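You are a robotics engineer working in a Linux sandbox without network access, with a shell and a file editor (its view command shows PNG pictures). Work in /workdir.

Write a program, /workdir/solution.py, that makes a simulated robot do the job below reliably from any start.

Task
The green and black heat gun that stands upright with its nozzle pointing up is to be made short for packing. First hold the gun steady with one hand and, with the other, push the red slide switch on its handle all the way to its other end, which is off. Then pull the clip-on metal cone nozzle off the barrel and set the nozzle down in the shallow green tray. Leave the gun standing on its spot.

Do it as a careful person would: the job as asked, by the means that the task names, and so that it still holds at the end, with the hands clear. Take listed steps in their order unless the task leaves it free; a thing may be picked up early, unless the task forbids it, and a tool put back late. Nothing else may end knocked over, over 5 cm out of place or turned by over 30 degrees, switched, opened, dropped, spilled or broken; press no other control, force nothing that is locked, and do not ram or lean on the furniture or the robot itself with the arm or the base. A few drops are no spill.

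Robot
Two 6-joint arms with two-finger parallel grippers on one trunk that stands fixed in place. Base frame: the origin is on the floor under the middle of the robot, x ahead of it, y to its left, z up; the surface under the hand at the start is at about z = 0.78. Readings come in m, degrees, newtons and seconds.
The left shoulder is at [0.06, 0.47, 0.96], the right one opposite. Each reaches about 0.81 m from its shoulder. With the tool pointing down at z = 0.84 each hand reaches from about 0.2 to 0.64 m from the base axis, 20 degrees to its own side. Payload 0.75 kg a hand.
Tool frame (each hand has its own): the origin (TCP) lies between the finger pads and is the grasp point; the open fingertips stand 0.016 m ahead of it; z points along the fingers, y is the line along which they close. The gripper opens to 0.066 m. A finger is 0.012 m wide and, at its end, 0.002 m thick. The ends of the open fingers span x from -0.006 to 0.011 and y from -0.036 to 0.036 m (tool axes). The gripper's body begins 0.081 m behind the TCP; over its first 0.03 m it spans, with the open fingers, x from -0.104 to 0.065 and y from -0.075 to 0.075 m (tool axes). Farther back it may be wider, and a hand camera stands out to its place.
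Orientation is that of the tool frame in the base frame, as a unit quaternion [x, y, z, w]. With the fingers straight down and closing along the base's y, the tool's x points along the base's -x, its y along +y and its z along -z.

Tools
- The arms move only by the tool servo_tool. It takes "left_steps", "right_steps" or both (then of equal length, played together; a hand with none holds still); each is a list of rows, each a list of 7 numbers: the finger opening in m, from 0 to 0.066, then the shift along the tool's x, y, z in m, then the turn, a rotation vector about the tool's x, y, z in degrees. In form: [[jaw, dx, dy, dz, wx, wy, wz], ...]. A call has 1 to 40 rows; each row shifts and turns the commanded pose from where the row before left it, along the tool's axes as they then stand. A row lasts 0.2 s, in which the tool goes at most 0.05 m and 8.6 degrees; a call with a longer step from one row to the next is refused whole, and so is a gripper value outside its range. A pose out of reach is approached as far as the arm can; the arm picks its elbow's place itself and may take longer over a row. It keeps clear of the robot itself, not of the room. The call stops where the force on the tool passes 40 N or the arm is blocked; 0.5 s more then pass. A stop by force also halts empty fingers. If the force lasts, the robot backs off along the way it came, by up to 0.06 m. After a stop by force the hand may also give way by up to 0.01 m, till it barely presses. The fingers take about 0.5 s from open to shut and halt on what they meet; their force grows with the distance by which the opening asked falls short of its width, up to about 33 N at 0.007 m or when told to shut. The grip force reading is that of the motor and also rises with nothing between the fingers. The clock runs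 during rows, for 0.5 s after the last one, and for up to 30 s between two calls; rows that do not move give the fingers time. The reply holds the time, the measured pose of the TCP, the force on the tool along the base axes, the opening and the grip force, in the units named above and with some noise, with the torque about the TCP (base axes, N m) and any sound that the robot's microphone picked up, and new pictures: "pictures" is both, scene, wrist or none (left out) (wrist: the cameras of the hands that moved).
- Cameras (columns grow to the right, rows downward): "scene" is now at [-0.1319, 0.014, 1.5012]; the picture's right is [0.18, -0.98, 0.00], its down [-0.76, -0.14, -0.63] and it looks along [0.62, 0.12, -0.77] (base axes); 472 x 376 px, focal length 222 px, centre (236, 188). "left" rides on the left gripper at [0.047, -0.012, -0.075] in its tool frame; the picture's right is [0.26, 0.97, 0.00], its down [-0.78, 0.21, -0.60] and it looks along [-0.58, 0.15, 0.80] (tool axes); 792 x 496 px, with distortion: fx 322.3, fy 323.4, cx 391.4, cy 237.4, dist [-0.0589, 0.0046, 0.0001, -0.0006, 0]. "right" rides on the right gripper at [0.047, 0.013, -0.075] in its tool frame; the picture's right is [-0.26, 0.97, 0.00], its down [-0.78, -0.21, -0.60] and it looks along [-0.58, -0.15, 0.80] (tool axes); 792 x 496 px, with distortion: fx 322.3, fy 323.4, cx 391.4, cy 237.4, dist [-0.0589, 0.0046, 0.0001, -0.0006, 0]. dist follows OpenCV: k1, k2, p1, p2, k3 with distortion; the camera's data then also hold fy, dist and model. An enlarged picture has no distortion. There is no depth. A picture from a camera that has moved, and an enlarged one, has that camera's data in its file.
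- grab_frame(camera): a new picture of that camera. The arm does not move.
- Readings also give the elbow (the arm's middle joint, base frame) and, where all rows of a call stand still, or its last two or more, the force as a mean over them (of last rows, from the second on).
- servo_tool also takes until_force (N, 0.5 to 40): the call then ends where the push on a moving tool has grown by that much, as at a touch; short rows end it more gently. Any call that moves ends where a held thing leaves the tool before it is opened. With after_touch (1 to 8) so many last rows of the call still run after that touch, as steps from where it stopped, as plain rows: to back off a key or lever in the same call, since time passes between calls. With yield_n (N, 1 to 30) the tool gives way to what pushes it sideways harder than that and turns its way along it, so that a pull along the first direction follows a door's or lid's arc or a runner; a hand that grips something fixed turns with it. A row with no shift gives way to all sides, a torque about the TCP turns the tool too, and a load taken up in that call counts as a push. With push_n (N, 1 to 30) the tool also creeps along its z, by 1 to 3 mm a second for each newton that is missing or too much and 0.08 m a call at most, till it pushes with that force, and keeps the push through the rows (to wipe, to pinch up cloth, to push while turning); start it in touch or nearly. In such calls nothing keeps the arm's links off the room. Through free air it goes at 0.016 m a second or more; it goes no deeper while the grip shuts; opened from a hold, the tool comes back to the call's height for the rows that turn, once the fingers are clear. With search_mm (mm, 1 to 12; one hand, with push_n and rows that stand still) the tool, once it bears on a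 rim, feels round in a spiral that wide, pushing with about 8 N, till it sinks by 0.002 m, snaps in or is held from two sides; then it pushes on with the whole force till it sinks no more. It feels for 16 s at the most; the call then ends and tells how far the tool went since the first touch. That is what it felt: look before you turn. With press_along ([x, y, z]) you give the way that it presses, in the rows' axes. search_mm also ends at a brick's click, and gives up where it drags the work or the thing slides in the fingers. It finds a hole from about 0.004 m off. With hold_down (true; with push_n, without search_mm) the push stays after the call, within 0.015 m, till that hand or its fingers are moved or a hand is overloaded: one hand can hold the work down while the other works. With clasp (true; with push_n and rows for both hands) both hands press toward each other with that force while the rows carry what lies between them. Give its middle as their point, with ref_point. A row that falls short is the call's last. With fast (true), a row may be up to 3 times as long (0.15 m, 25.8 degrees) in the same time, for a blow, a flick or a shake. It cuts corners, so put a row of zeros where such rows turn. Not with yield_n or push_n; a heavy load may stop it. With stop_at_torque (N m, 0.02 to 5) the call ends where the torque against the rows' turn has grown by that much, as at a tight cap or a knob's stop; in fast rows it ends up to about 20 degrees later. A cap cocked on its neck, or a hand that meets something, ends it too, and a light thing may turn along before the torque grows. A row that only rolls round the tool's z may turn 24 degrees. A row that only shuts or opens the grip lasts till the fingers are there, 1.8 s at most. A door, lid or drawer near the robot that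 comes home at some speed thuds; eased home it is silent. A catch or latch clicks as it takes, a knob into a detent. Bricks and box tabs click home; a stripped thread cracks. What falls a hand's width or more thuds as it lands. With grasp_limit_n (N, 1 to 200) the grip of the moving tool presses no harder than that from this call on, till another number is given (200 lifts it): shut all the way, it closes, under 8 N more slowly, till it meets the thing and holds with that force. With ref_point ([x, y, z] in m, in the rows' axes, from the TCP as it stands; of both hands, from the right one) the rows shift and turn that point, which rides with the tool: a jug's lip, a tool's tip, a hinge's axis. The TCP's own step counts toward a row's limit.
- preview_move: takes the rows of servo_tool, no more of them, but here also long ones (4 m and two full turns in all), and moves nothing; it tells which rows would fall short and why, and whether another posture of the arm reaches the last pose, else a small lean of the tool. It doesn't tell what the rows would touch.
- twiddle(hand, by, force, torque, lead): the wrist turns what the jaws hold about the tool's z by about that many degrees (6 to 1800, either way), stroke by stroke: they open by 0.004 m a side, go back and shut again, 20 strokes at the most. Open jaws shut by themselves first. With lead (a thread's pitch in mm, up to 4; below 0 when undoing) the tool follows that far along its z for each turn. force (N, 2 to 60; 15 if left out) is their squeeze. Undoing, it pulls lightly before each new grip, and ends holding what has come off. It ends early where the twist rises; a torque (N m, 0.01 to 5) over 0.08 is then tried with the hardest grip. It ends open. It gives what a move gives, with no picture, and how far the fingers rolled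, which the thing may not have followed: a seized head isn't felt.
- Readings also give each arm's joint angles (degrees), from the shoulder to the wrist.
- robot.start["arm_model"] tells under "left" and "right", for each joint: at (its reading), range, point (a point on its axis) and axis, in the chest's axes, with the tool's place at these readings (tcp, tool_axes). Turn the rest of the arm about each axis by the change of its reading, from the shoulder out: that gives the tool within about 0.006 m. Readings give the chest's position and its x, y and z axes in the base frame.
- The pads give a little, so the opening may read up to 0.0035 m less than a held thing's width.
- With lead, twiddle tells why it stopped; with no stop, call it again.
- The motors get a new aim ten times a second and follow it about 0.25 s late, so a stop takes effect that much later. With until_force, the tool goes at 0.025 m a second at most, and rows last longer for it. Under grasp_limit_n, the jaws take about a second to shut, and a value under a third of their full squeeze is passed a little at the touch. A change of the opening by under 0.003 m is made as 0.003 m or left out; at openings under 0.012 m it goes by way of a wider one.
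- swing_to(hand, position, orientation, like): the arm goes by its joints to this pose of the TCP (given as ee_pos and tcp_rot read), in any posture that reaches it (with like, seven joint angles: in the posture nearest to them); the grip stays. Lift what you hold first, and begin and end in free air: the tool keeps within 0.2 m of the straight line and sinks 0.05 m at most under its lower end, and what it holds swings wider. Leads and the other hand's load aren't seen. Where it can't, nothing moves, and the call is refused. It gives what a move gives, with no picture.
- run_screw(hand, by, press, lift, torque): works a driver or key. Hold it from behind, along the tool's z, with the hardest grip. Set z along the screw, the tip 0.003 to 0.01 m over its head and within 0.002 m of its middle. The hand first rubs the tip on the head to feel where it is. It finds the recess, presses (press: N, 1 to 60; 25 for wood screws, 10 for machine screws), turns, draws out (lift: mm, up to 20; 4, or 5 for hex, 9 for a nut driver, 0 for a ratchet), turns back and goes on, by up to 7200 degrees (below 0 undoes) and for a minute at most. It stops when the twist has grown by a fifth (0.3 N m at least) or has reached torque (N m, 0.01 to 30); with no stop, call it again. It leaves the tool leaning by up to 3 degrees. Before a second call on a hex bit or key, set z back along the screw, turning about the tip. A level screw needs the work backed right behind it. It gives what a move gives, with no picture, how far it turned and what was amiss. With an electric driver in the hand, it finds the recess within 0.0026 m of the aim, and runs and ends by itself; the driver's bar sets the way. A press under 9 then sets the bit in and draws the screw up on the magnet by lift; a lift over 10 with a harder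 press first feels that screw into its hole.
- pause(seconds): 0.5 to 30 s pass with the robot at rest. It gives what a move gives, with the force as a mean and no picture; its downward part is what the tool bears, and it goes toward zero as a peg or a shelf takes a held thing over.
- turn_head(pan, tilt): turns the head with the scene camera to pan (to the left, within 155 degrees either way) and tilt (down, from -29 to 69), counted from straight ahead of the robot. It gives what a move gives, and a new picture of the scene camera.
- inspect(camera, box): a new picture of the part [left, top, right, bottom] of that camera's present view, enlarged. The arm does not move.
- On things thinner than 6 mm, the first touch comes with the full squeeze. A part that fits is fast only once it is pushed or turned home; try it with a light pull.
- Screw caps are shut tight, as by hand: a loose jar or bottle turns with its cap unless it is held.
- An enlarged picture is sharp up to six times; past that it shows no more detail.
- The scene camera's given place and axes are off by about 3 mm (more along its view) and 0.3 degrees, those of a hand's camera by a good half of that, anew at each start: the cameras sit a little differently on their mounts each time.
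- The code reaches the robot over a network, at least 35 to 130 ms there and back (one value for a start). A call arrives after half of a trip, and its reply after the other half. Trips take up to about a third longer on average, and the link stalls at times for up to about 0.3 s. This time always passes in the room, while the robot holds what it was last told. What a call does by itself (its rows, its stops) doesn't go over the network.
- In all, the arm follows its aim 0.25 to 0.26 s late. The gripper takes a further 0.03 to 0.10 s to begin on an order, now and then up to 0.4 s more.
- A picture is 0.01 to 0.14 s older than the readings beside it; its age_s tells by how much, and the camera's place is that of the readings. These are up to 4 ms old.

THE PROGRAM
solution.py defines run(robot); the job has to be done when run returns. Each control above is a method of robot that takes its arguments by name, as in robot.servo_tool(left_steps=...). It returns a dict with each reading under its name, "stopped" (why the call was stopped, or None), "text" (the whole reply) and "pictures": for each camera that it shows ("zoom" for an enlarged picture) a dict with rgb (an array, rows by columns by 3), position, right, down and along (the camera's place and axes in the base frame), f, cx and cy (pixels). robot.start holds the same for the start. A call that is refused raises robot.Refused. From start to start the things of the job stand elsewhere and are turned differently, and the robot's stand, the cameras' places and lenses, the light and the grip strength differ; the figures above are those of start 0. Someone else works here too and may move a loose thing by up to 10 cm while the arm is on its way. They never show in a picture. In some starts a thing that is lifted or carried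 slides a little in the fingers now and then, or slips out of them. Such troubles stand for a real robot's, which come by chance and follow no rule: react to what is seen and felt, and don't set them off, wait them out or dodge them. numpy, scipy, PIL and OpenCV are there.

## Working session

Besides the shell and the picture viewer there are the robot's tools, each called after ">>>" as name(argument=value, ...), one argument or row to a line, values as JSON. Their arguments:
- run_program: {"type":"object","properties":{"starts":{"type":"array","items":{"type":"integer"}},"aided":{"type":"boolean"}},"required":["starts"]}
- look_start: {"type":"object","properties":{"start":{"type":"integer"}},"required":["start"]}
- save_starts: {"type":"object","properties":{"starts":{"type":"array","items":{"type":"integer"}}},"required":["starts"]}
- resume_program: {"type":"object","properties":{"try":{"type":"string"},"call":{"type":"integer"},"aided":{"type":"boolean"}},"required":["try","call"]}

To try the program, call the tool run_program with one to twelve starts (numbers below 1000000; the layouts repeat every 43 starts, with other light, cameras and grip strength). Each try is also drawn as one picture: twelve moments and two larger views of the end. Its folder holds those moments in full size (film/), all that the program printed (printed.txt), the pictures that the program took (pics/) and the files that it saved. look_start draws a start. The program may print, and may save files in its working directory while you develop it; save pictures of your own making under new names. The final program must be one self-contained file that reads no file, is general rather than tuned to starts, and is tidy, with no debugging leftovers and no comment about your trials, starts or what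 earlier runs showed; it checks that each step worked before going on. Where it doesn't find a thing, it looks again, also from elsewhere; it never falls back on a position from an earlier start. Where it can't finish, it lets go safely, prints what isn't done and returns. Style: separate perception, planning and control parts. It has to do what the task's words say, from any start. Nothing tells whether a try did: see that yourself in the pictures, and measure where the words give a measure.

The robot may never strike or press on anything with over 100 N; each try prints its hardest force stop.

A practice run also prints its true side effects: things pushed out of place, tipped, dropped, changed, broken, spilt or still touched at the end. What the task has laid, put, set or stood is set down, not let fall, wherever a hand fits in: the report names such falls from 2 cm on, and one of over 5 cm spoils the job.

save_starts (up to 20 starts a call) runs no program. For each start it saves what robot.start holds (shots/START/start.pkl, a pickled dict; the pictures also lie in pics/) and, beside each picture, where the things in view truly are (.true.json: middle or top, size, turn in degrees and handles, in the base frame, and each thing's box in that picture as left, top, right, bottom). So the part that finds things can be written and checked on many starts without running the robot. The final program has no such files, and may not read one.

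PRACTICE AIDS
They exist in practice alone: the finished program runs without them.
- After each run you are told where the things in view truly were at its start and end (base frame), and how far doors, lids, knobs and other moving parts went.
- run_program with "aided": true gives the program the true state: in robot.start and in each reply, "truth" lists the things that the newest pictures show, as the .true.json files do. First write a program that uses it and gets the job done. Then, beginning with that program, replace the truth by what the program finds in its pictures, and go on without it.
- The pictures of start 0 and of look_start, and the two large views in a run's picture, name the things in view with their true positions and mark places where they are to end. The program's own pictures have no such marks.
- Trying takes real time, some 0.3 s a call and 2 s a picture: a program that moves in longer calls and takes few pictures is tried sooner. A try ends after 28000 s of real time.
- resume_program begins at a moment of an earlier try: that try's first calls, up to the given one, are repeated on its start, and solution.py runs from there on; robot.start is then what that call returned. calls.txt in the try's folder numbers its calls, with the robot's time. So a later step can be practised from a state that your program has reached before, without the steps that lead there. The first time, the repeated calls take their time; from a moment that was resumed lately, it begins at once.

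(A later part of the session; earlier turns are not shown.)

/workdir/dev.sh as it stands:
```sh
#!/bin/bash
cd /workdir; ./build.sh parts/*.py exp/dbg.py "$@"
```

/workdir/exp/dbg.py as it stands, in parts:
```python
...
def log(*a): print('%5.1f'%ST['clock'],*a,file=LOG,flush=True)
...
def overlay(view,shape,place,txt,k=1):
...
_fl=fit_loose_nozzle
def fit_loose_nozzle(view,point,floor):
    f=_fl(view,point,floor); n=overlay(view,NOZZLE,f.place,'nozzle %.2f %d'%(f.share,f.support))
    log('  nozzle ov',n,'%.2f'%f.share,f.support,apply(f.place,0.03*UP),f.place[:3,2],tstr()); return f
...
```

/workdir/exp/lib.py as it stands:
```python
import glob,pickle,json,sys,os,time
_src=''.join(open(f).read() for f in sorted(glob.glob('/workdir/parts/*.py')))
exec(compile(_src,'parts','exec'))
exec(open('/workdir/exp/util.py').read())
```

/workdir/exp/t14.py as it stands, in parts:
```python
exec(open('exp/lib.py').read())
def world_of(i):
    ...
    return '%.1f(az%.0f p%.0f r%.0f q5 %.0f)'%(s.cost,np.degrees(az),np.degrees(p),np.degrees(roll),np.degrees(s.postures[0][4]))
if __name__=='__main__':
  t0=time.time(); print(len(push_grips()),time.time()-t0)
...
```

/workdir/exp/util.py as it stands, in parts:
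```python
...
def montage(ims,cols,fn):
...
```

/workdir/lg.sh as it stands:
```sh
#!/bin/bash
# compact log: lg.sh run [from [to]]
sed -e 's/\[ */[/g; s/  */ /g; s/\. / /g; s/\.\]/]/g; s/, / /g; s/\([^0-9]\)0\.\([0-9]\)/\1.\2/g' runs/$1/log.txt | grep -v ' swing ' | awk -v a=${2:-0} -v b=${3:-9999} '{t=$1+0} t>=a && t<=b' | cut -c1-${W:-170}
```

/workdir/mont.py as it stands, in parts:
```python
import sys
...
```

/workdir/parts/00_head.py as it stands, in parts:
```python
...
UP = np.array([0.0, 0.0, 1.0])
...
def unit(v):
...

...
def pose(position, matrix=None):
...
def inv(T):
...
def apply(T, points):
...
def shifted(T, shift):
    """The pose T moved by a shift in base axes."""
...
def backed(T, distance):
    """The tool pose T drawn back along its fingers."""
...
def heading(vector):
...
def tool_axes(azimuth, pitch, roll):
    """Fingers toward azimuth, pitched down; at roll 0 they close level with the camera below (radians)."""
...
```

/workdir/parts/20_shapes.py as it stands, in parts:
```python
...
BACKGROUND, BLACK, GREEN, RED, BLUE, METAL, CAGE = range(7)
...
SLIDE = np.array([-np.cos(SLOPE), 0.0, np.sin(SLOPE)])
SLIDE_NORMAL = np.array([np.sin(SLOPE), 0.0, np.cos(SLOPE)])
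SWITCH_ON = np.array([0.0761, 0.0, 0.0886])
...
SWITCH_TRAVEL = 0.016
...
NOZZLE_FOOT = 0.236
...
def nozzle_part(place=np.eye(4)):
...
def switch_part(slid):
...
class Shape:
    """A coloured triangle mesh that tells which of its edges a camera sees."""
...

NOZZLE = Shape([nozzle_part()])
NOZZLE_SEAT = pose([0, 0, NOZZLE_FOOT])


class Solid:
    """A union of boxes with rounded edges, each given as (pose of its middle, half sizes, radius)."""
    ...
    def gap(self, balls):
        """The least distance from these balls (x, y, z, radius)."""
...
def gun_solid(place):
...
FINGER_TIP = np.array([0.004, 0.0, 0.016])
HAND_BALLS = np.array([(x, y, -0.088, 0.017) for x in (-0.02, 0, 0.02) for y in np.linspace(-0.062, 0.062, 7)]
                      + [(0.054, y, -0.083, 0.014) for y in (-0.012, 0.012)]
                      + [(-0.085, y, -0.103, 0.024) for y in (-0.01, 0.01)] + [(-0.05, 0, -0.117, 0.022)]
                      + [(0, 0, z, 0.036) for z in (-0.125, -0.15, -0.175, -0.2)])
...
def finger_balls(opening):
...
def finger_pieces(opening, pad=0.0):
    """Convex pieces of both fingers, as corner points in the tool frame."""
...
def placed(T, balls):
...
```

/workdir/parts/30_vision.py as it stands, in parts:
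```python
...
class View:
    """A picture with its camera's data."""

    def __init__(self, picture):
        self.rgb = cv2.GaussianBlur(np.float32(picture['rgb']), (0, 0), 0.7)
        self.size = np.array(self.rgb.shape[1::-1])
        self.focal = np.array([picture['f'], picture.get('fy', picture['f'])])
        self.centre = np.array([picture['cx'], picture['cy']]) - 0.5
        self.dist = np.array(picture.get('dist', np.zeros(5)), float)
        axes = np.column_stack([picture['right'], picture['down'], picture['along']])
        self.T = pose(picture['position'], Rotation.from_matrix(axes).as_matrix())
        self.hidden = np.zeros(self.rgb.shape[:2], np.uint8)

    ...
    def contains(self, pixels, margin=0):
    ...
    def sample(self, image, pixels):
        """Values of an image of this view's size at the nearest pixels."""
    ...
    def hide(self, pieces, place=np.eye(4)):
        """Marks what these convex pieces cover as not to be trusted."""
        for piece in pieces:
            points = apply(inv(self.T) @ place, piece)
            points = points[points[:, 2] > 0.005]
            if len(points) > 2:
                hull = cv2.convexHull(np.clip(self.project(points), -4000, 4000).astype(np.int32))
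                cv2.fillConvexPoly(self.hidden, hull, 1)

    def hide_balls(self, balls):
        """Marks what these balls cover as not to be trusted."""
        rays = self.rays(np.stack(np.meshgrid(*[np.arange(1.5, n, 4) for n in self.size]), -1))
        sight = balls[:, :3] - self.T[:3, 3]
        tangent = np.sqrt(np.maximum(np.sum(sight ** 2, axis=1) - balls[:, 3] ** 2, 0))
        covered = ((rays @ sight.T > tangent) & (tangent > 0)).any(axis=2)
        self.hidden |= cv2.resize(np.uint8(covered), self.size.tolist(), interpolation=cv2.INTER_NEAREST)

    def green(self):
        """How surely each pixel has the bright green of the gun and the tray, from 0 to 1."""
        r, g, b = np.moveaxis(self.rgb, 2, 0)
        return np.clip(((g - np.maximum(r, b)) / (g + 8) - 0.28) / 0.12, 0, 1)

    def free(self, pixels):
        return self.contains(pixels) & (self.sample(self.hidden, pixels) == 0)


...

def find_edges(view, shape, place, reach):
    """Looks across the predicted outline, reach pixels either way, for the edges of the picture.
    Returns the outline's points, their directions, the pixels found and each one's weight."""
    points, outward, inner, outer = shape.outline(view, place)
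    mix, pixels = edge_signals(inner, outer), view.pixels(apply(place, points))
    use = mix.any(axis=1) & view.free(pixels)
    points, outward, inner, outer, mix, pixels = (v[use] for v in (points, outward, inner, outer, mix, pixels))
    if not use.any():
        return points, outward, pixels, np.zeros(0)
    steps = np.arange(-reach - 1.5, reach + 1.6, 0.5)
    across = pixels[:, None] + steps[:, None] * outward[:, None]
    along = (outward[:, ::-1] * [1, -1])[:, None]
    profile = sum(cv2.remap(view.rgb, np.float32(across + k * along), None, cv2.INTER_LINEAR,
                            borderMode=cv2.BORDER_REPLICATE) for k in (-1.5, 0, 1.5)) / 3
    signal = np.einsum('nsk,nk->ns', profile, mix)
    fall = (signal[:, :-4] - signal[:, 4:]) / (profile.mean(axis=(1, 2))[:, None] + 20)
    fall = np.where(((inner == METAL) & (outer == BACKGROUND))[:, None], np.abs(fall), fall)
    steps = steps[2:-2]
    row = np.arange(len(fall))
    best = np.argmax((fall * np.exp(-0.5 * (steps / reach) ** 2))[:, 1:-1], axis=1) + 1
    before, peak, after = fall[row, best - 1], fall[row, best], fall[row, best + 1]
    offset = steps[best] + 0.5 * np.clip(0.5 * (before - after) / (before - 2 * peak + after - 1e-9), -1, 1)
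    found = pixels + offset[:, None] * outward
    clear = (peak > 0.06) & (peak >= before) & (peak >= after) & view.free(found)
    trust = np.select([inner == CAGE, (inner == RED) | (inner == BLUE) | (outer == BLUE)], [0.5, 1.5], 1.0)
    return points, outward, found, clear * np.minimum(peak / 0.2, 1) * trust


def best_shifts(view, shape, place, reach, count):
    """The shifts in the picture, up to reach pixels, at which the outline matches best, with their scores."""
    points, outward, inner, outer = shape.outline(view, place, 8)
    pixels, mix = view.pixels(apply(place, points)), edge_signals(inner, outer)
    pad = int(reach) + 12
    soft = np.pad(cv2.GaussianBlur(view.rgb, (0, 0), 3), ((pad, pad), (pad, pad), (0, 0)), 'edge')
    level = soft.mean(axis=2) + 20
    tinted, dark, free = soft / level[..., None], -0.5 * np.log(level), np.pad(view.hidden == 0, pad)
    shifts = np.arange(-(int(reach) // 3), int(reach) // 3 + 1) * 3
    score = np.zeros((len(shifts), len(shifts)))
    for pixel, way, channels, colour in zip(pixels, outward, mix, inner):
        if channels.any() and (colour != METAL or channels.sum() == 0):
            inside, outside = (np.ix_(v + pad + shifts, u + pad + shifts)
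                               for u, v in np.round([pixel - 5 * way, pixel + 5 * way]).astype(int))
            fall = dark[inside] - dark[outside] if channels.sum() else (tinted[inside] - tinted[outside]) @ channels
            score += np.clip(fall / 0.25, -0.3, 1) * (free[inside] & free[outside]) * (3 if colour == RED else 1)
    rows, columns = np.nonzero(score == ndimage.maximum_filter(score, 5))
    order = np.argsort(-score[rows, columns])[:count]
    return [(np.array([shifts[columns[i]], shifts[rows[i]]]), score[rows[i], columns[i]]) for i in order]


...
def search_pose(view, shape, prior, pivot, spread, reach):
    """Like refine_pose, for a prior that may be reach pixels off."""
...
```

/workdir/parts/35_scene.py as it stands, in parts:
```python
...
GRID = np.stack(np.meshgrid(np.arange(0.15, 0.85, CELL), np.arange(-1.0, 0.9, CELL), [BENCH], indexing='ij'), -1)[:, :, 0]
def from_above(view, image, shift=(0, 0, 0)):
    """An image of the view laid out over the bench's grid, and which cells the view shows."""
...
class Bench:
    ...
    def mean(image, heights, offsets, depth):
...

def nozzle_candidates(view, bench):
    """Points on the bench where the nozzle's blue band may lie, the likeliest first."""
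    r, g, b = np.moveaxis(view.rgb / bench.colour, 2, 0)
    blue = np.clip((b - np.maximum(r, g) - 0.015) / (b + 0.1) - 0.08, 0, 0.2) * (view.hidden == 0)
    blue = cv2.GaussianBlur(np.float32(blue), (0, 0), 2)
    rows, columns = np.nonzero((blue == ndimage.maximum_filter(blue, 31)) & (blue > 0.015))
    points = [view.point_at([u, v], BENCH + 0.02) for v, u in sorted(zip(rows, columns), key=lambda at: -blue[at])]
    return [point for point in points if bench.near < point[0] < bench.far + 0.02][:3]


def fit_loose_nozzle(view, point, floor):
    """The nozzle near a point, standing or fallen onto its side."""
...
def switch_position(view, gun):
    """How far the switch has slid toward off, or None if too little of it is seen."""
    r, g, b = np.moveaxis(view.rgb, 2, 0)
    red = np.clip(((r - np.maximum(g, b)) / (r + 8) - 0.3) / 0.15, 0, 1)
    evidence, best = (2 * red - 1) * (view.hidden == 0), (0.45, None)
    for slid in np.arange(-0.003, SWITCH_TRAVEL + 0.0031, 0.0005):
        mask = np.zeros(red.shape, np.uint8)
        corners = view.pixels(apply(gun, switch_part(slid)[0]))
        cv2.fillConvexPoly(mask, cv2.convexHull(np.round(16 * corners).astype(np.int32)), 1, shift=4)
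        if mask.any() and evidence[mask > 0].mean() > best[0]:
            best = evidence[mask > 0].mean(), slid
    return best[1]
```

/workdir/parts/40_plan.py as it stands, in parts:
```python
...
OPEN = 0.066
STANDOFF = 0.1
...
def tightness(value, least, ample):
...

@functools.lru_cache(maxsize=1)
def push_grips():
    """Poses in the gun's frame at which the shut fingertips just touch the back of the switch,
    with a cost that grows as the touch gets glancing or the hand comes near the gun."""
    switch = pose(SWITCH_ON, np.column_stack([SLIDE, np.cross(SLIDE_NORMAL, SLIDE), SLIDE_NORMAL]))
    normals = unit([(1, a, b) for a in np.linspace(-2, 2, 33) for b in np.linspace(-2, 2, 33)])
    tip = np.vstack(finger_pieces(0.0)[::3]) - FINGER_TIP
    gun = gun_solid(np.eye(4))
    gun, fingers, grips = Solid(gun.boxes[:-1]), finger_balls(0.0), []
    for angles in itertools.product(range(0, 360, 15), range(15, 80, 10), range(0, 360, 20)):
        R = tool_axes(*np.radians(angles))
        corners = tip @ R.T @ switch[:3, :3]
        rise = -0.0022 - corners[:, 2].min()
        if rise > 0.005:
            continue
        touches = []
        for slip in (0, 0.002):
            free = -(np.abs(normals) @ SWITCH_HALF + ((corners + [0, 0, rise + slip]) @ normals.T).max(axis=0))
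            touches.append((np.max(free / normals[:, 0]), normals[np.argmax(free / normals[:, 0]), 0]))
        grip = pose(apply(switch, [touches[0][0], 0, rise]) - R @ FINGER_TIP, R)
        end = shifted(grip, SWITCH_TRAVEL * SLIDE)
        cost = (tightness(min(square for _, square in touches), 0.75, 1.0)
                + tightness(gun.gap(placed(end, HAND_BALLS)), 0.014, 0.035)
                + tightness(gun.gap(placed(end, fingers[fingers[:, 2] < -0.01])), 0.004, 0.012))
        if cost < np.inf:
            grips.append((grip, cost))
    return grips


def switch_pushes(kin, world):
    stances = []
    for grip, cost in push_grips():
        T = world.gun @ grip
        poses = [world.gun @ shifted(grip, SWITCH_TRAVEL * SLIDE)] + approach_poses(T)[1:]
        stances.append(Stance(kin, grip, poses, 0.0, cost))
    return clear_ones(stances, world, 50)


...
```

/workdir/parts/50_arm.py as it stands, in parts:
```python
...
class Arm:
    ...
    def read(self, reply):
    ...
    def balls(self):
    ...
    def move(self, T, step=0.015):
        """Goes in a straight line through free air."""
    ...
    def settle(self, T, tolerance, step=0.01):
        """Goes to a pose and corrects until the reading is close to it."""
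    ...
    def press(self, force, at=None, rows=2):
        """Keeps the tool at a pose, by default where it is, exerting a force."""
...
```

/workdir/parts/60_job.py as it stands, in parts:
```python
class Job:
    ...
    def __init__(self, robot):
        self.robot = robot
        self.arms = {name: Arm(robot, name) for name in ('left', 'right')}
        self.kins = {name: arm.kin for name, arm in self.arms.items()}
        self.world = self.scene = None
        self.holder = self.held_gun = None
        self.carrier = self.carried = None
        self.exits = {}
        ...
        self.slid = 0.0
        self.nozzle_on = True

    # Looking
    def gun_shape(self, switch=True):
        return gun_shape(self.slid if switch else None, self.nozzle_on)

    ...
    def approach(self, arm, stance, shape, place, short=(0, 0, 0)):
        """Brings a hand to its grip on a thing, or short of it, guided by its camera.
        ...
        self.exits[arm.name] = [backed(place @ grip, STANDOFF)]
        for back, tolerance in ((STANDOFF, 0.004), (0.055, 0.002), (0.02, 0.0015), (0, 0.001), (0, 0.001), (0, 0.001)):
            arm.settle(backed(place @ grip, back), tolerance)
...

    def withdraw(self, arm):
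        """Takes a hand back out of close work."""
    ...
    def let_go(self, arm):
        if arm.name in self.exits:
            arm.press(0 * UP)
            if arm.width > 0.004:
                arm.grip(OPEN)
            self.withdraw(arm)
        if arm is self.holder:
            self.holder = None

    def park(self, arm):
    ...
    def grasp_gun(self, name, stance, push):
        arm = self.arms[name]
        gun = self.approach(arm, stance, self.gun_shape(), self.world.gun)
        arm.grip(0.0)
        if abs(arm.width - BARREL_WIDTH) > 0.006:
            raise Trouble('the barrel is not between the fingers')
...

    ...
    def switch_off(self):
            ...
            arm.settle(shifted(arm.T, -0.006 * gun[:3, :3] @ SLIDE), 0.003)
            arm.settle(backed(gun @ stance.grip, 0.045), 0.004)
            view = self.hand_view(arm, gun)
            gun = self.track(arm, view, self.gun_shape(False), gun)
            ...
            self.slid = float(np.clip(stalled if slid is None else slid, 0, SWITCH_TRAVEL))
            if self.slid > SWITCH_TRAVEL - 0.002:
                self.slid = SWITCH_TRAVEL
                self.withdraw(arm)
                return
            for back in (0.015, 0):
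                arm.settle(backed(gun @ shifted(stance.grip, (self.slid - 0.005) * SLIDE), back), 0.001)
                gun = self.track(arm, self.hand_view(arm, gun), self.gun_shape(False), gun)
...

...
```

View /workdir/m1.png

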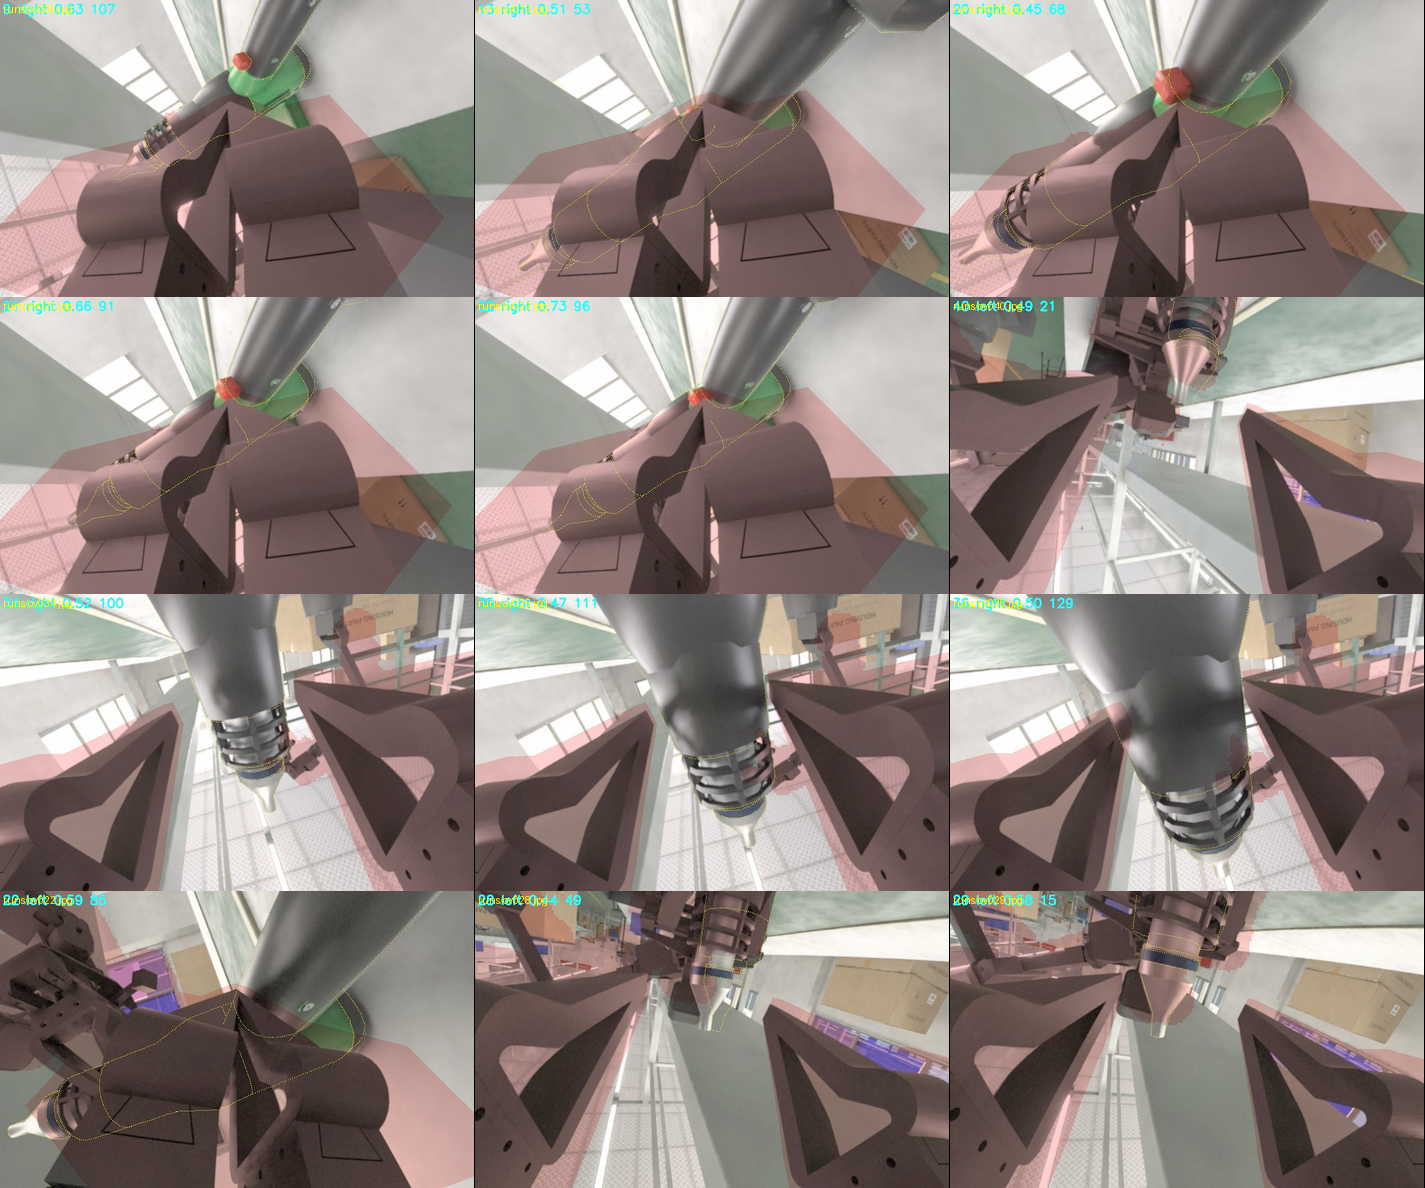

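```bash
cd /workdir
ls runs/023_start0/pics | tail -32 | head -16; tail -16 runs/023_start0/calls.txt | cut -c1-150; cat exp/util.py
```

```text
284_scene.json
284_scene.png
285_zoom.json
285_zoom.png
286_zoom.json
286_zoom.png
287_zoom.json
287_zoom.png
288_zoom.json
288_zoom.png
289_zoom.json
289_zoom.png
290_zoom.json
290_zoom.png
291_zoom.json
291_zoom.png
248 286.2 s turn_head
249 286.5 s inspect
250 287.5 s inspect
251 287.6 s inspect
252 287.6 s inspect
253 287.7 s inspect
254 287.8 s inspect
255 287.9 s inspect
256 288.9 s turn_head
257 289.2 s inspect
258 290.3 s inspect
259 290.4 s inspect
260 290.4 s inspect
261 290.5 s inspect
262 290.6 s inspect
263 290.6 s inspect

np.set_printoptions(precision=4, suppress=True, linewidth=200)
from PIL import Image
def truth_of(reply):
    return {th['name']+('T' if 'top' in th else ''):th for th in reply.get('truth',[])}
def gun_truth(reply):
    tr=truth_of(reply); g=tr['standing heat gun']; yaw=np.radians(g['yaw']-90); R=rot([0,0,yaw])
    if 'clip-on cone nozzle' in tr: n=tr['clip-on cone nozzle']['centre']
    else: n=np.array(g['centre'])-0.065*R[:,0]
    return pose([n[0],n[1],0.78],R)
def tstr(reply):
    tr=truth_of(reply); g=tr.get('standing heat gun',{}); n=tr.get('clip-on cone nozzle',{})
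    return f"gun {g.get('centre')} y{g.get('yaw')} t{g.get('tilt')} sw {tr.get('standing heat gun switch',{}).get('now')} noz {n.get('centre')} t{n.get('tilt')}"
def overlay(view,shape,place,name=None):
    im=(255*(view.rgb/255.)**0.7).astype(np.uint8); im[view.hidden>0]=im[view.hidden>0]*[1,0.8,0.8]
    for u in view.pixels(apply(place,shape.outline(view,place,3)[0])): im[int(round(u[1])),int(round(u[0]))]=(255,255,0)
    if name: Image.fromarray(im).save(name)
    return im
def montage(ims,cols,fn):
    h=max(i.shape[0] for i in ims);w=max(i.shape[1] for i in ims)
    W=np.zeros((h*((len(ims)+cols-1)//cols),w*cols,3),np.uint8)
    for k,i in enumerate(ims): W[h*(k//cols):h*(k//cols)+i.shape[0],w*(k%cols):w*(k%cols)+i.shape[1]]=i
    Image.fromarray(W).save(fn)
def rep(a,tag,T=None):
    e='' if T is None else f'err {np.round(1000*(a.T[:3,3]-T[:3,3]),1)}'
    print(f'{tag:9s}{a.name[0]} t={a.reply["clock"]}',a.T[:3,3],e,'F',a.force,'w',a.width,a.reply[a.name+'_grip_force'],a.reply['stopped'] or '',tstr(a.reply))
```

```bash
cd /workdir && ls runs/023_start0/pics | grep -n zoom.png | tail -14 | tr '\n' ' '; python3 mont.py m1.png 2 0.9 runs/023_start0/pics/286_zoom.png runs/023_start0/pics/287_zoom.png; python3 -c "
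from PIL import Image; print(Image.open('runs/023_start0/pics/286_zoom.png').size)"; cat runs/023_start0/pics/286_zoom.json | head -c 600
```

```text
140:285_zoom.png 142:286_zoom.png 144:287_zoom.png 146:288_zoom.png 148:289_zoom.png 150:290_zoom.png 152:291_zoom.png 156:293_zoom.png 158:294_zoom.png 160:295_zoom.png 162:296_zoom.png 164:297_zoom.png 166:298_zoom.png 168:299_zoom.png (472, 376)
{"position": [-0.132, -0.0052, 1.4994], "right": [-0.0699, -0.9976, 0.0], "down": [-0.7861, 0.0551, -0.6157], "along": [0.6142, -0.043, -0.788], "f": 993.2, "cx": 562.8, "cy": 111.9, "age_s": 0.044}
```

View /workdir/m1.png

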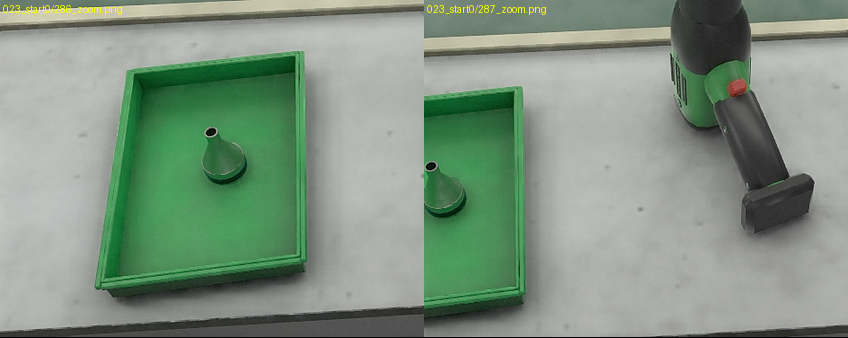

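```bash
cd /workdir && python3 - <<'EOF'
def sub(path,*pairs):
    s=open(path).read()
    for a,b in zip(pairs[::2],pairs[1::2]):
        assert s.count(a)==1,(path,a,s.count(a))
        s=s.replace(a,b)
    open(path,'w').write(s)
open('exp/sub.py','w').write('''def sub(path,*pairs):
    s=open(path).read()
    for a,b in zip(pairs[::2],pairs[1::2]):
        assert s.count(a)==1,(path,a,s.count(a))
        s=s.replace(a,b)
    open(path,'w').write(s)
def between(path,a,b,new):
    s=open(path).read(); i=s.index(a); j=s.index(b,i+1) if b else len(s)
    open(path,'w').write(s[:i]+new+s[j:])
''')
exec(open('exp/sub.py').read())
V='parts/30_vision.py'
sub(V,'''    """A picture with its camera's data."""''','''    """A picture with its camera's data. Its cover holds for each pixel the distance of anything known to be in the way."""''',
"self.hidden = np.zeros(self.rgb.shape[:2], np.uint8)","self.cover = np.full(self.rgb.shape[:2], np.inf, np.float32)",
"cv2.fillConvexPoly(self.hidden, hull, 1)","cv2.fillConvexPoly(self.cover, hull, 0)",
'''        """Marks what these convex pieces cover as not to be trusted."""''','''        """Blanks out what these convex pieces cover."""''',
'''    def free(self, pixels):
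        return self.contains(pixels) & (self.sample(self.hidden, pixels) == 0)
''','''    def free(self, pixels, distance=np.inf):
        """Whether nothing is in the way at these pixels, up to a distance."""
        return self.contains(pixels) & (self.sample(self.cover, pixels) >= distance)
''',
'''    use = mix.any(axis=1) & view.free(pixels)
    points, outward, inner, outer, mix, pixels = (v[use] for v in (points, outward, inner, outer, mix, pixels))
''','''    depth = depth_needed(view, apply(place, points), inner, outer)
    use = mix.any(axis=1) & view.free(pixels, depth)
    points, outward, inner, outer, mix, pixels, depth = (
        v[use] for v in (points, outward, inner, outer, mix, pixels, depth))
''',
"& view.free(found)","& view.free(found, depth)",
'''def find_edges(view''','''def depth_needed(view, points, inner, outer):
    """How far the sight must be free at outline points. A black edge does not show before the black robot."""
    black = np.isin(inner, (BLACK, CAGE)) & (outer == BACKGROUND)
    return np.where(black, np.inf, np.linalg.norm(points - view.T[:3, 3], axis=1))


def find_edges(view''',
'''    tinted, dark, free = soft / level[..., None], -0.5 * np.log(level), np.pad(view.hidden == 0, pad)
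''','''    tinted, dark, cover = soft / level[..., None], -0.5 * np.log(level), np.pad(view.cover, pad)
    depths = depth_needed(view, apply(place, points), inner, outer)
''',
'''    for pixel, way, channels, colour in zip(pixels, outward, mix, inner):
        if channels.any() and (colour != METAL or channels.sum() == 0):
''','''    for pixel, way, channels, colour, depth in zip(pixels, outward, mix, inner, depths):
        if channels.any():
''',
'''            score += np.clip(fall / 0.25, -0.3, 1) * (free[inside] & free[outside]) * (3 if colour == RED else 1)
''','''            fall = np.abs(fall) if colour == METAL and channels.sum() else fall
            free = np.minimum(cover[inside], cover[outside]) >= depth
            score += np.clip(fall / 0.25, -0.3, 1) * free * (3 if colour == RED else 1)
''')
between(V,'    def hide_balls','    def green','''    def add_cover(self, balls):
        rays = self.rays(np.stack(np.meshgrid(*[np.arange(1.5, n, 4) for n in self.size]), -1))
        sight = balls[:, :3] - self.T[:3, 3]
        tangent = np.sqrt(np.maximum(np.sum(sight ** 2, axis=1) - balls[:, 3] ** 2, 0))
        depth = np.where((rays @ sight.T > tangent) & (tangent > 0), tangent, np.inf).min(axis=2)
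        self.cover = np.minimum(self.cover, cv2.resize(np.float32(depth), self.size.tolist(), interpolation=cv2.INTER_NEAREST))

''')
S='parts/35_scene.py'
sub(S,"(2 * red - 1) * (view.hidden == 0)","(2 * red - 1) * (view.cover > 0)")
between(S,'def nozzle_candidates','def fit_loose_nozzle','''def nozzle_candidates(view, bench):
    """Points where something small stands out from the plain bench or tray floor, the likeliest first."""
    smooth = cv2.medianBlur(np.uint8(np.clip(view.rgb, 0, 255)), 61)
    odd = np.abs(np.log(view.rgb.sum(axis=2) + 30) - np.log(smooth.sum(axis=2) + 30.0))
    odd, seen = from_above(view, np.clip(odd - 0.1, 0, 0.4), 0.012 * UP)
    score = ndimage.gaussian_filter(odd * (seen & bench.cells), 2)
    peaks = (score == ndimage.maximum_filter(score, 11)) & (score > 0.02)
    return GRID[peaks][np.argsort(-score[peaks])][:3] + 0.012 * UP


''')
J='parts/60_job.py'
s=open(J).read().replace('hide_balls','add_cover'); open(J,'w').write(s)
sub('parts/20_shapes.py','''NOZZLE = Shape([nozzle_part()])
NOZZLE_SEAT = pose([0, 0, NOZZLE_FOOT])
''','''NOZZLE_SEAT = pose([0, 0, NOZZLE_FOOT])
NOZZLE, SEATED_NOZZLE = Shape([nozzle_part()]), Shape([nozzle_part(NOZZLE_SEAT)])
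''')
for f in ('exp/dbg.py','exp/util.py'):
    s=open(f).read().replace('view.hidden>0','view.cover<9'); open(f,'w').write(s)
EOF
cat > exp/t19.py <<'EOF'
exec(open('exp/lib.py').read())
def load(p):
    d=json.load(open(p.replace('.png','.json'))); d['rgb']=np.array(Image.open(p).convert('RGB')); return d
def hand_pics(run):
    return sorted(glob.glob(f'runs/{run}/pics/*_left.png')+glob.glob(f'runs/{run}/pics/*_right.png'))
def views_of(run):
    vs=pickle.load(open(f'runs/{run}/views.pkl','rb')); pics=hand_pics(run); pos=np.array([json.load(open(p.replace('.png','.json')))['position'] for p in pics]); last=-1
    for v in vs:
        d=np.linalg.norm(pos-v['T'][:3,3],axis=1); d[:last+1]=9; last=int(np.argmax(d<0.0003)); 
        view=View(load(pics[last])); view.hide(finger_pieces(v['width'],0.001),v['hand']); yield v,view
if __name__=='__main__':
  ims=[]
  for run in sys.argv[1:]:
    for v,view in views_of(run):
        if abs(apply(inv(v['prior']),v['hand'][:3,3])[2]-0.28)<0.06 and v['name']=='left':
            piv=v['hand'][:3,3]
            f=search_pose(view,SEATED_NOZZLE,v['prior'],piv,[0.05]*3+[0.012]*3,75 if v['first'] else 30)
            c=[0,0,.244]; print(run,v['n'],v['first'],'%.2f'%f.share,f.support,np.round(1000*(apply(f.place,c)-apply(v['place'],c)),1),np.round(np.degrees(f.place[:2,2]),1),np.round(np.degrees(v['place'][:2,2]),1))
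            ims.append(overlay(view,SEATED_NOZZLE,f.place)[0:330,230:560])
  montage(ims[:20],5,'m1.png')
EOF
python3 exp/t19.py 018_start0 023_start0 023_start4
```

```text
018_start0 21 True 0.85 80 [-0.5  0.8  0.2] [0.4 1.3] [0.2 0.9]
018_start0 22 False 0.79 97 [ 0.1  0.  -0.2] [0.7 0.8] [0.6 1.2]
018_start0 23 False 0.56 87 [-0.5  2.9 -2. ] [ 1.8 -3.6] [0.5 1.2]
018_start0 24 False 0.73 131 [ 0.7 -1.   0.6] [0.5 1.2] [0.5 0.4]
023_start0 24 True 0.85 80 [ 0.8 -1.6  0. ] [0.3 2. ] [0.6 1.8]
023_start0 25 False 0.72 87 [ 0.1  0.3 -0.3] [0.5 1.4] [0.7 2. ]
023_start0 26 False 0.65 101 [-0.2  2.6 -2. ] [ 1.9 -3. ] [0.6 1.9]
023_start0 27 False 0.61 108 [ 1.4 -2.   1.2] [0.1 2.5] [0.5 0.8]
023_start0 28 True 0.72 67 [-13.6   0.6   1.9] [4.9 5.6] [4.1 2.8]
023_start0 29 False 0.76 96 [-0.9  1.9 -0. ] [5.  5.4] [5.9 4.3]
023_start0 38 True 0.75 71 [-10.3  -2.3   1.7] [5.1 5.7] [2.9 2.7]
023_start0 39 False 0.69 84 [-1.8  1.6  0.3] [5.1 4.8] [4.6 4.1]
023_start0 57 True 0.72 68 [-0.2 -0.5  0.6] [5.  5.5] [4.6 4. ]
023_start0 58 False 0.78 93 [-0.6  0.2  0.5] [5.1 5.8] [4.8 4.3]
023_start0 59 False 0.70 107 [ 0.2 -0.4  0.1] [5.4 4.9] [5.2 4.8]
023_start0 60 False 0.62 109 [ 0.5 -0.8  0.3] [5.3 4.8] [4.9 4.5]
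023_start4 40 True 0.48 54 [-9.3  2.8 -8.4] [ 1.3 -0.6] [0.4 0. ]
023_start4 49 True 0.45 51 [-9.8  3.2 -7.8] [ 1.4 -1.1] [-0.2 -0.3]
023_start4 59 True 0.53 59 [-13.1   4.4 -19.5] [ 2.  -1.1] [0.3 1.2]
023_start4 68 True 0.50 56 [-11.1   4.1  -7.9] [ 1.7 -0.8] [-1.  -0.4]
023_start4 77 True 0.45 50 [-11.9   2.6 -19.1] [ 1.5 -0.6] [0.4 1.3]
```

View /workdir/m1.png

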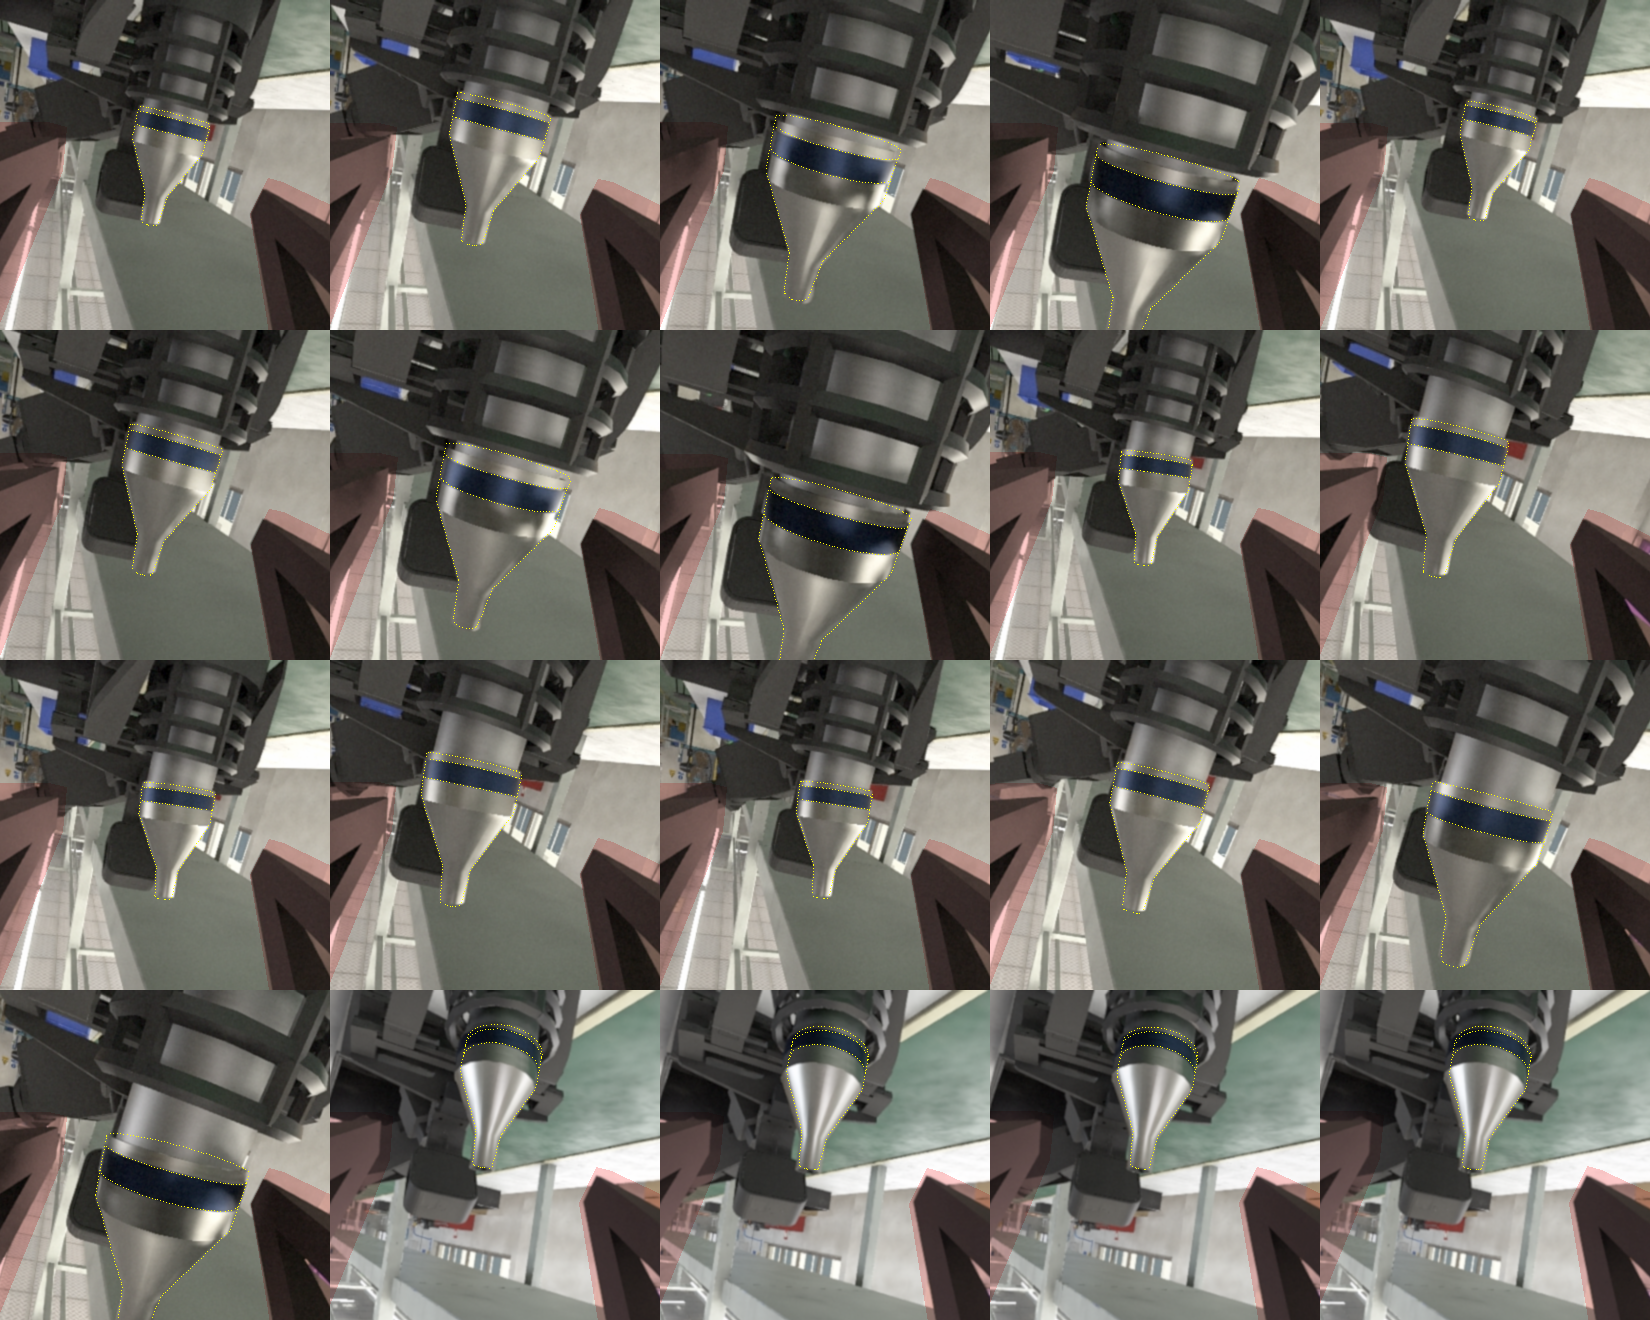

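```bash
cd /workdir && python3 - <<'EOF'
exec(open('exp/sub.py').read())
P='parts/40_plan.py'
between(P,'@functools.lru_cache(maxsize=1)\ndef push_grips','def switch_pushes','''@functools.lru_cache(maxsize=1)
def push_grips():
    """Poses in the gun's frame at which the shut fingertips just touch the back of the switch. The cost
    grows as a touch that is a little off gets glancing, or as the hand comes near the gun."""
    switch = pose(SWITCH_ON, np.column_stack([SLIDE, np.cross(SLIDE_NORMAL, SLIDE), SLIDE_NORMAL]))
    normals = unit([(1, a, b) for a in np.linspace(-2, 2, 33) for b in np.linspace(-2, 2, 33)])
    extent = (apply(inv(switch), switch_part(0)[0]) @ -normals.T).max(axis=0)
    asides = np.outer(np.arange(-6, 7), [0, 0.001, 0])
    errors = np.array([(0, 0, 0), (0, 0.003, 0), (0, -0.003, 0), (0, 0, 0.0025)])
    tip = np.vstack(finger_pieces(0.0)[::3]) - FINGER_TIP
    gun, fingers, grips = Solid(gun_solid(np.eye(4)).boxes[:-1]), finger_balls(0.0), []
    for angles in itertools.product(range(0, 360, 15), range(15, 80, 10), range(0, 360, 20)):
        R = tool_axes(*np.radians(angles))
        corners = tip @ R.T @ switch[:3, :3]
        offsets = asides + [0, 0, -0.0022 - corners[:, 2].min()]
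        if offsets[0, 2] > 0.005:
            continue
        touch = -(extent + (corners @ normals.T).max(axis=0) + (offsets[:, None] + errors) @ normals.T) / normals[:, 0]
        square = normals[touch.argmax(axis=2), 0]
        best = np.argmax(square.min(axis=1) + square.mean(axis=1) - 5 * np.abs(asides[:, 1]))
        grip = pose(apply(switch, offsets[best] + [touch[best, 0].max(), 0, 0]) - R @ FINGER_TIP, R)
        end = shifted(grip, SWITCH_TRAVEL * SLIDE)
        cost = (2 * tightness(square[best].min(), 0.7, 1.0) + tightness(gun.gap(placed(end, HAND_BALLS)), 0.014, 0.035)
                + tightness(gun.gap(placed(end, fingers[fingers[:, 2] < -0.01])), 0.004, 0.012))
        if cost < np.inf:
            grips.append((grip, cost))
    return grips


''')
J='parts/60_job.py'
sub(J,"return gun_shape(self.slid if switch else None, self.nozzle_on)","return gun_shape(self.slid if switch else None, self.seated)",
"        self.nozzle_on = True\n","        self.nozzle_on = self.seated = True\n",
"((STANDOFF, 0.004), (0.055, 0.002), (0.02, 0.0015), (0, 0.001), (0, 0.001), (0, 0.001))","((STANDOFF, 0.004), (0.06, 0.003), (0.035, 0.0015), (0.018, 0.0015), (0, 0.001), (0, 0.001), (0, 0.001))",
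"""        gun = self.approach(arm, stance, self.gun_shape(), self.world.gun)
        arm.grip(0.0)
        if abs(arm.width - COLLAR""","""        gun = self.approach(arm, stance, SEATED_NOZZLE, self.world.gun)
        arm.grip(0.0)
        self.seated = False
        if abs(arm.width - COLLAR""",
"""            arm.settle(backed(gun @ stance.grip, 0.045), 0.004)
""","""            arm.move(backed(gun @ stance.grip, STANDOFF), 0.01)
""",
"""            if self.slid > SWITCH_TRAVEL - 0.002:
                self.slid = SWITCH_TRAVEL
                self.withdraw(arm)
                return
            for back in (0.015, 0):
""","""            if self.slid > SWITCH_TRAVEL - 0.004:
                self.slid = SWITCH_TRAVEL
                del self.exits[arm.name]
                return
            for back in (0.04, 0.015, 0):
""",
"""        arm.grip(OPEN)
        arm.press(0 * UP)
        self.withdraw(arm)

    def nozzle_to""","""        arm.press(0 * UP)
        arm.grip(OPEN)
        self.withdraw(arm)

    def nozzle_to""")
EOF
cat > exp/t20.py <<'EOF'
exec(open('exp/t14.py').read().split("if __name__")[0])
t0=time.time(); G=push_grips(); print(len(G),time.time()-t0)
import collections
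tab=collections.defaultdict(lambda:(9,0))
for g,c in G:
    R=g[:3,:3]; az=round(np.degrees(heading(-R[:,2]))); p=round(np.degrees(np.arcsin(-R[2,2]))); R0=tool_axes(heading(R[:,2]),np.radians(p),0); roll=round(np.degrees(np.arctan2(R[:,0]@R0[:,1],R[:,0]@R0[:,0])))
    tab[az,p]=min(tab[az,p],(round(c,2),roll))
for az in range(0,135,15): print(az,[tab[az,p] for p in range(15,80,10)])
EOF
python3 exp/t20.py;  python3 exp/t14.py 0 1 2 3 4 5 6 7 9 14 21 30| sed 's/ q5 -\?[0-9]*//g; s/|.*//'
```

```text
1004 0.9037356376647949
0 [(np.float64(3.11), 180), (np.float64(0.86), -80), (np.float64(0.0), -100), (np.float64(0.0), -120), (np.float64(0.0), -160), (np.float64(0.18), -140), (np.float64(2.07), -140)]
15 [(np.float64(2.16), -40), (np.float64(0.74), -60), (np.float64(0.0), -100), (np.float64(0.0), -140), (np.float64(0.0), -160), (np.float64(0.28), -140), (np.float64(2.95), 160)]
30 [(np.float64(1.05), 60), (np.float64(0.26), -40), (np.float64(0.0), -100), (np.float64(0.0), -160), (np.float64(0.01), -160), (np.float64(0.53), 160), (np.float64(2.69), -120)]
45 [(np.float64(0.1), -120), (np.float64(0.0), 40), (np.float64(0.0), -140), (np.float64(0.0), -140), (np.float64(0.06), -140), (np.float64(1.13), -120), (9, 0)]
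60 [(np.float64(0.0), -120), (np.float64(0.0), -120), (np.float64(0.0), 60), (np.float64(0.06), -140), (np.float64(0.35), -120), (np.float64(1.94), -100), (9, 0)]
75 [(np.float64(0.0), -120), (np.float64(0.04), 60), (np.float64(0.06), 60), (np.float64(0.39), -120), (np.float64(1.66), -100), (9, 0), (9, 0)]
90 [(np.float64(0.73), 160), (np.float64(0.5), -120), (np.float64(0.66), 80), (np.float64(1.88), -100), (9, 0), (9, 0), (9, 0)]
105 [(9, 0), (np.float64(2.45), 80), (np.float64(4.71), -100), (9, 0), (9, 0), (9, 0), (9, 0)]
120 [(9, 0), (9, 0), (9, 0), (9, 0), (9, 0), (9, 0), (9, 0)]
1004 0.9005322456359863
0 hdir -164 cost 1.3 right 0.3(az92 p12 r-0) push 0.0 0.0(az-44 p15 r-60) 
1 hdir -93 cost 7.7 left 1.8(az-77 p-0 r0) push 0.0 0.0(az12 p15 r-60) 
2 hdir 128 cost 1.3 right 0.2(az92 p12 r-0) push 0.1 0.1(az-82 p55 r-140) 
3 hdir 15 cost 0.9 right 0.2(az25 p-0 r0) push 0.1 0.1(az-90 p15 r60) 
4 hdir -87 cost 2.0 left 0.0(az-53 p12 r0) push 0.0 0.0(az48 p25 r-80) 
5 hdir 103 cost 3.7 right 0.2(az99 p12 r-0) push 0.2 0.2(az-32 p25 r80) 
6 hdir 160 cost 3.6 right 1.6(az31 p-0 r0) push 0.2 0.1(az-80 p15 r20) 
7 hdir 19 cost 1.5 right 0.1(az81 p12 r0) push 0.2 0.2(az-86 p15 r-20) 
9 hdir -95 cost 1.9 left 0.0(az-55 p12 r-0) push 0.0 0.0(az40 p25 r-80) 
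14 hdir -47 cost 2.3 left 0.1(az-56 p12 r-0) push 0.0 0.0(az148 p55 r-160) 
21 hdir -33 cost 2.6 left 0.8(az-67 p-0 r0) push 0.2 0.2(az132 p55 r40) 
30 hdir 15 cost 0.8 left 0.1(az-72 p-0 r0) push 0.1 0.1(az135 p25 r-140) 
```

```bash
cd /workdir && cat > exp/t21.py <<'EOF'
exec(open('exp/t19.py').read().split("if __name__")[0])
run=sys.argv[1]; ns=list(map(int,sys.argv[2:])); ims=[]
switch = pose(SWITCH_ON, np.column_stack([SLIDE, np.cross(SLIDE_NORMAL, SLIDE), SLIDE_NORMAL]))
for v,view in views_of(run):
    if ns[0]<=v['n']<=ns[1]:
        A=inv(v['place']@switch)@v['hand']; print(v['n'],np.round(1000*apply(A,FINGER_TIP),1),np.round(A[:3,2],2),np.round(A[:3,0],2))
        view.cover[:]=np.inf
        im=overlay(view,gun_shape(None),v['place'])
        for p in finger_pieces(v['width'])[::3]:
            for u in view.pixels(apply(v['hand'],p)): cv2.circle(im,(int(u[0]),int(u[1])),1,(0,255,255),-1)
        ims.append(cv2.resize(im[70:250,290:480],None,fx=2,fy=2))
montage(ims,4,'m1.png')
EOF
python3 exp/t21.py 023_start4 12 19
```

```text
12 [-19.   -0.2  -0.1] [ 0.4  -0.65 -0.65] [-0.76 -0.63  0.16]
13 [-16.3   0.1  -0.5] [ 0.41 -0.64 -0.65] [-0.75 -0.64  0.16]
14 [-15.1   1.6   1. ] [ 0.42 -0.64 -0.65] [-0.75 -0.65  0.15]
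15 [-12.9  -0.6  -0.1] [ 0.42 -0.63 -0.65] [-0.74 -0.65  0.15]
16 [-11.8  -2.   -0.5] [ 0.43 -0.63 -0.64] [-0.74 -0.65  0.15]
17 [-11.1  -1.   -0.6] [ 0.43 -0.63 -0.65] [-0.74 -0.65  0.15]
18 [-10.8  -1.2  -1. ] [ 0.42 -0.64 -0.65] [-0.74 -0.65  0.16]
19 [-1.2  5.9 -1.1] [ 0.43 -0.62 -0.65] [-0.72 -0.67  0.16]
```

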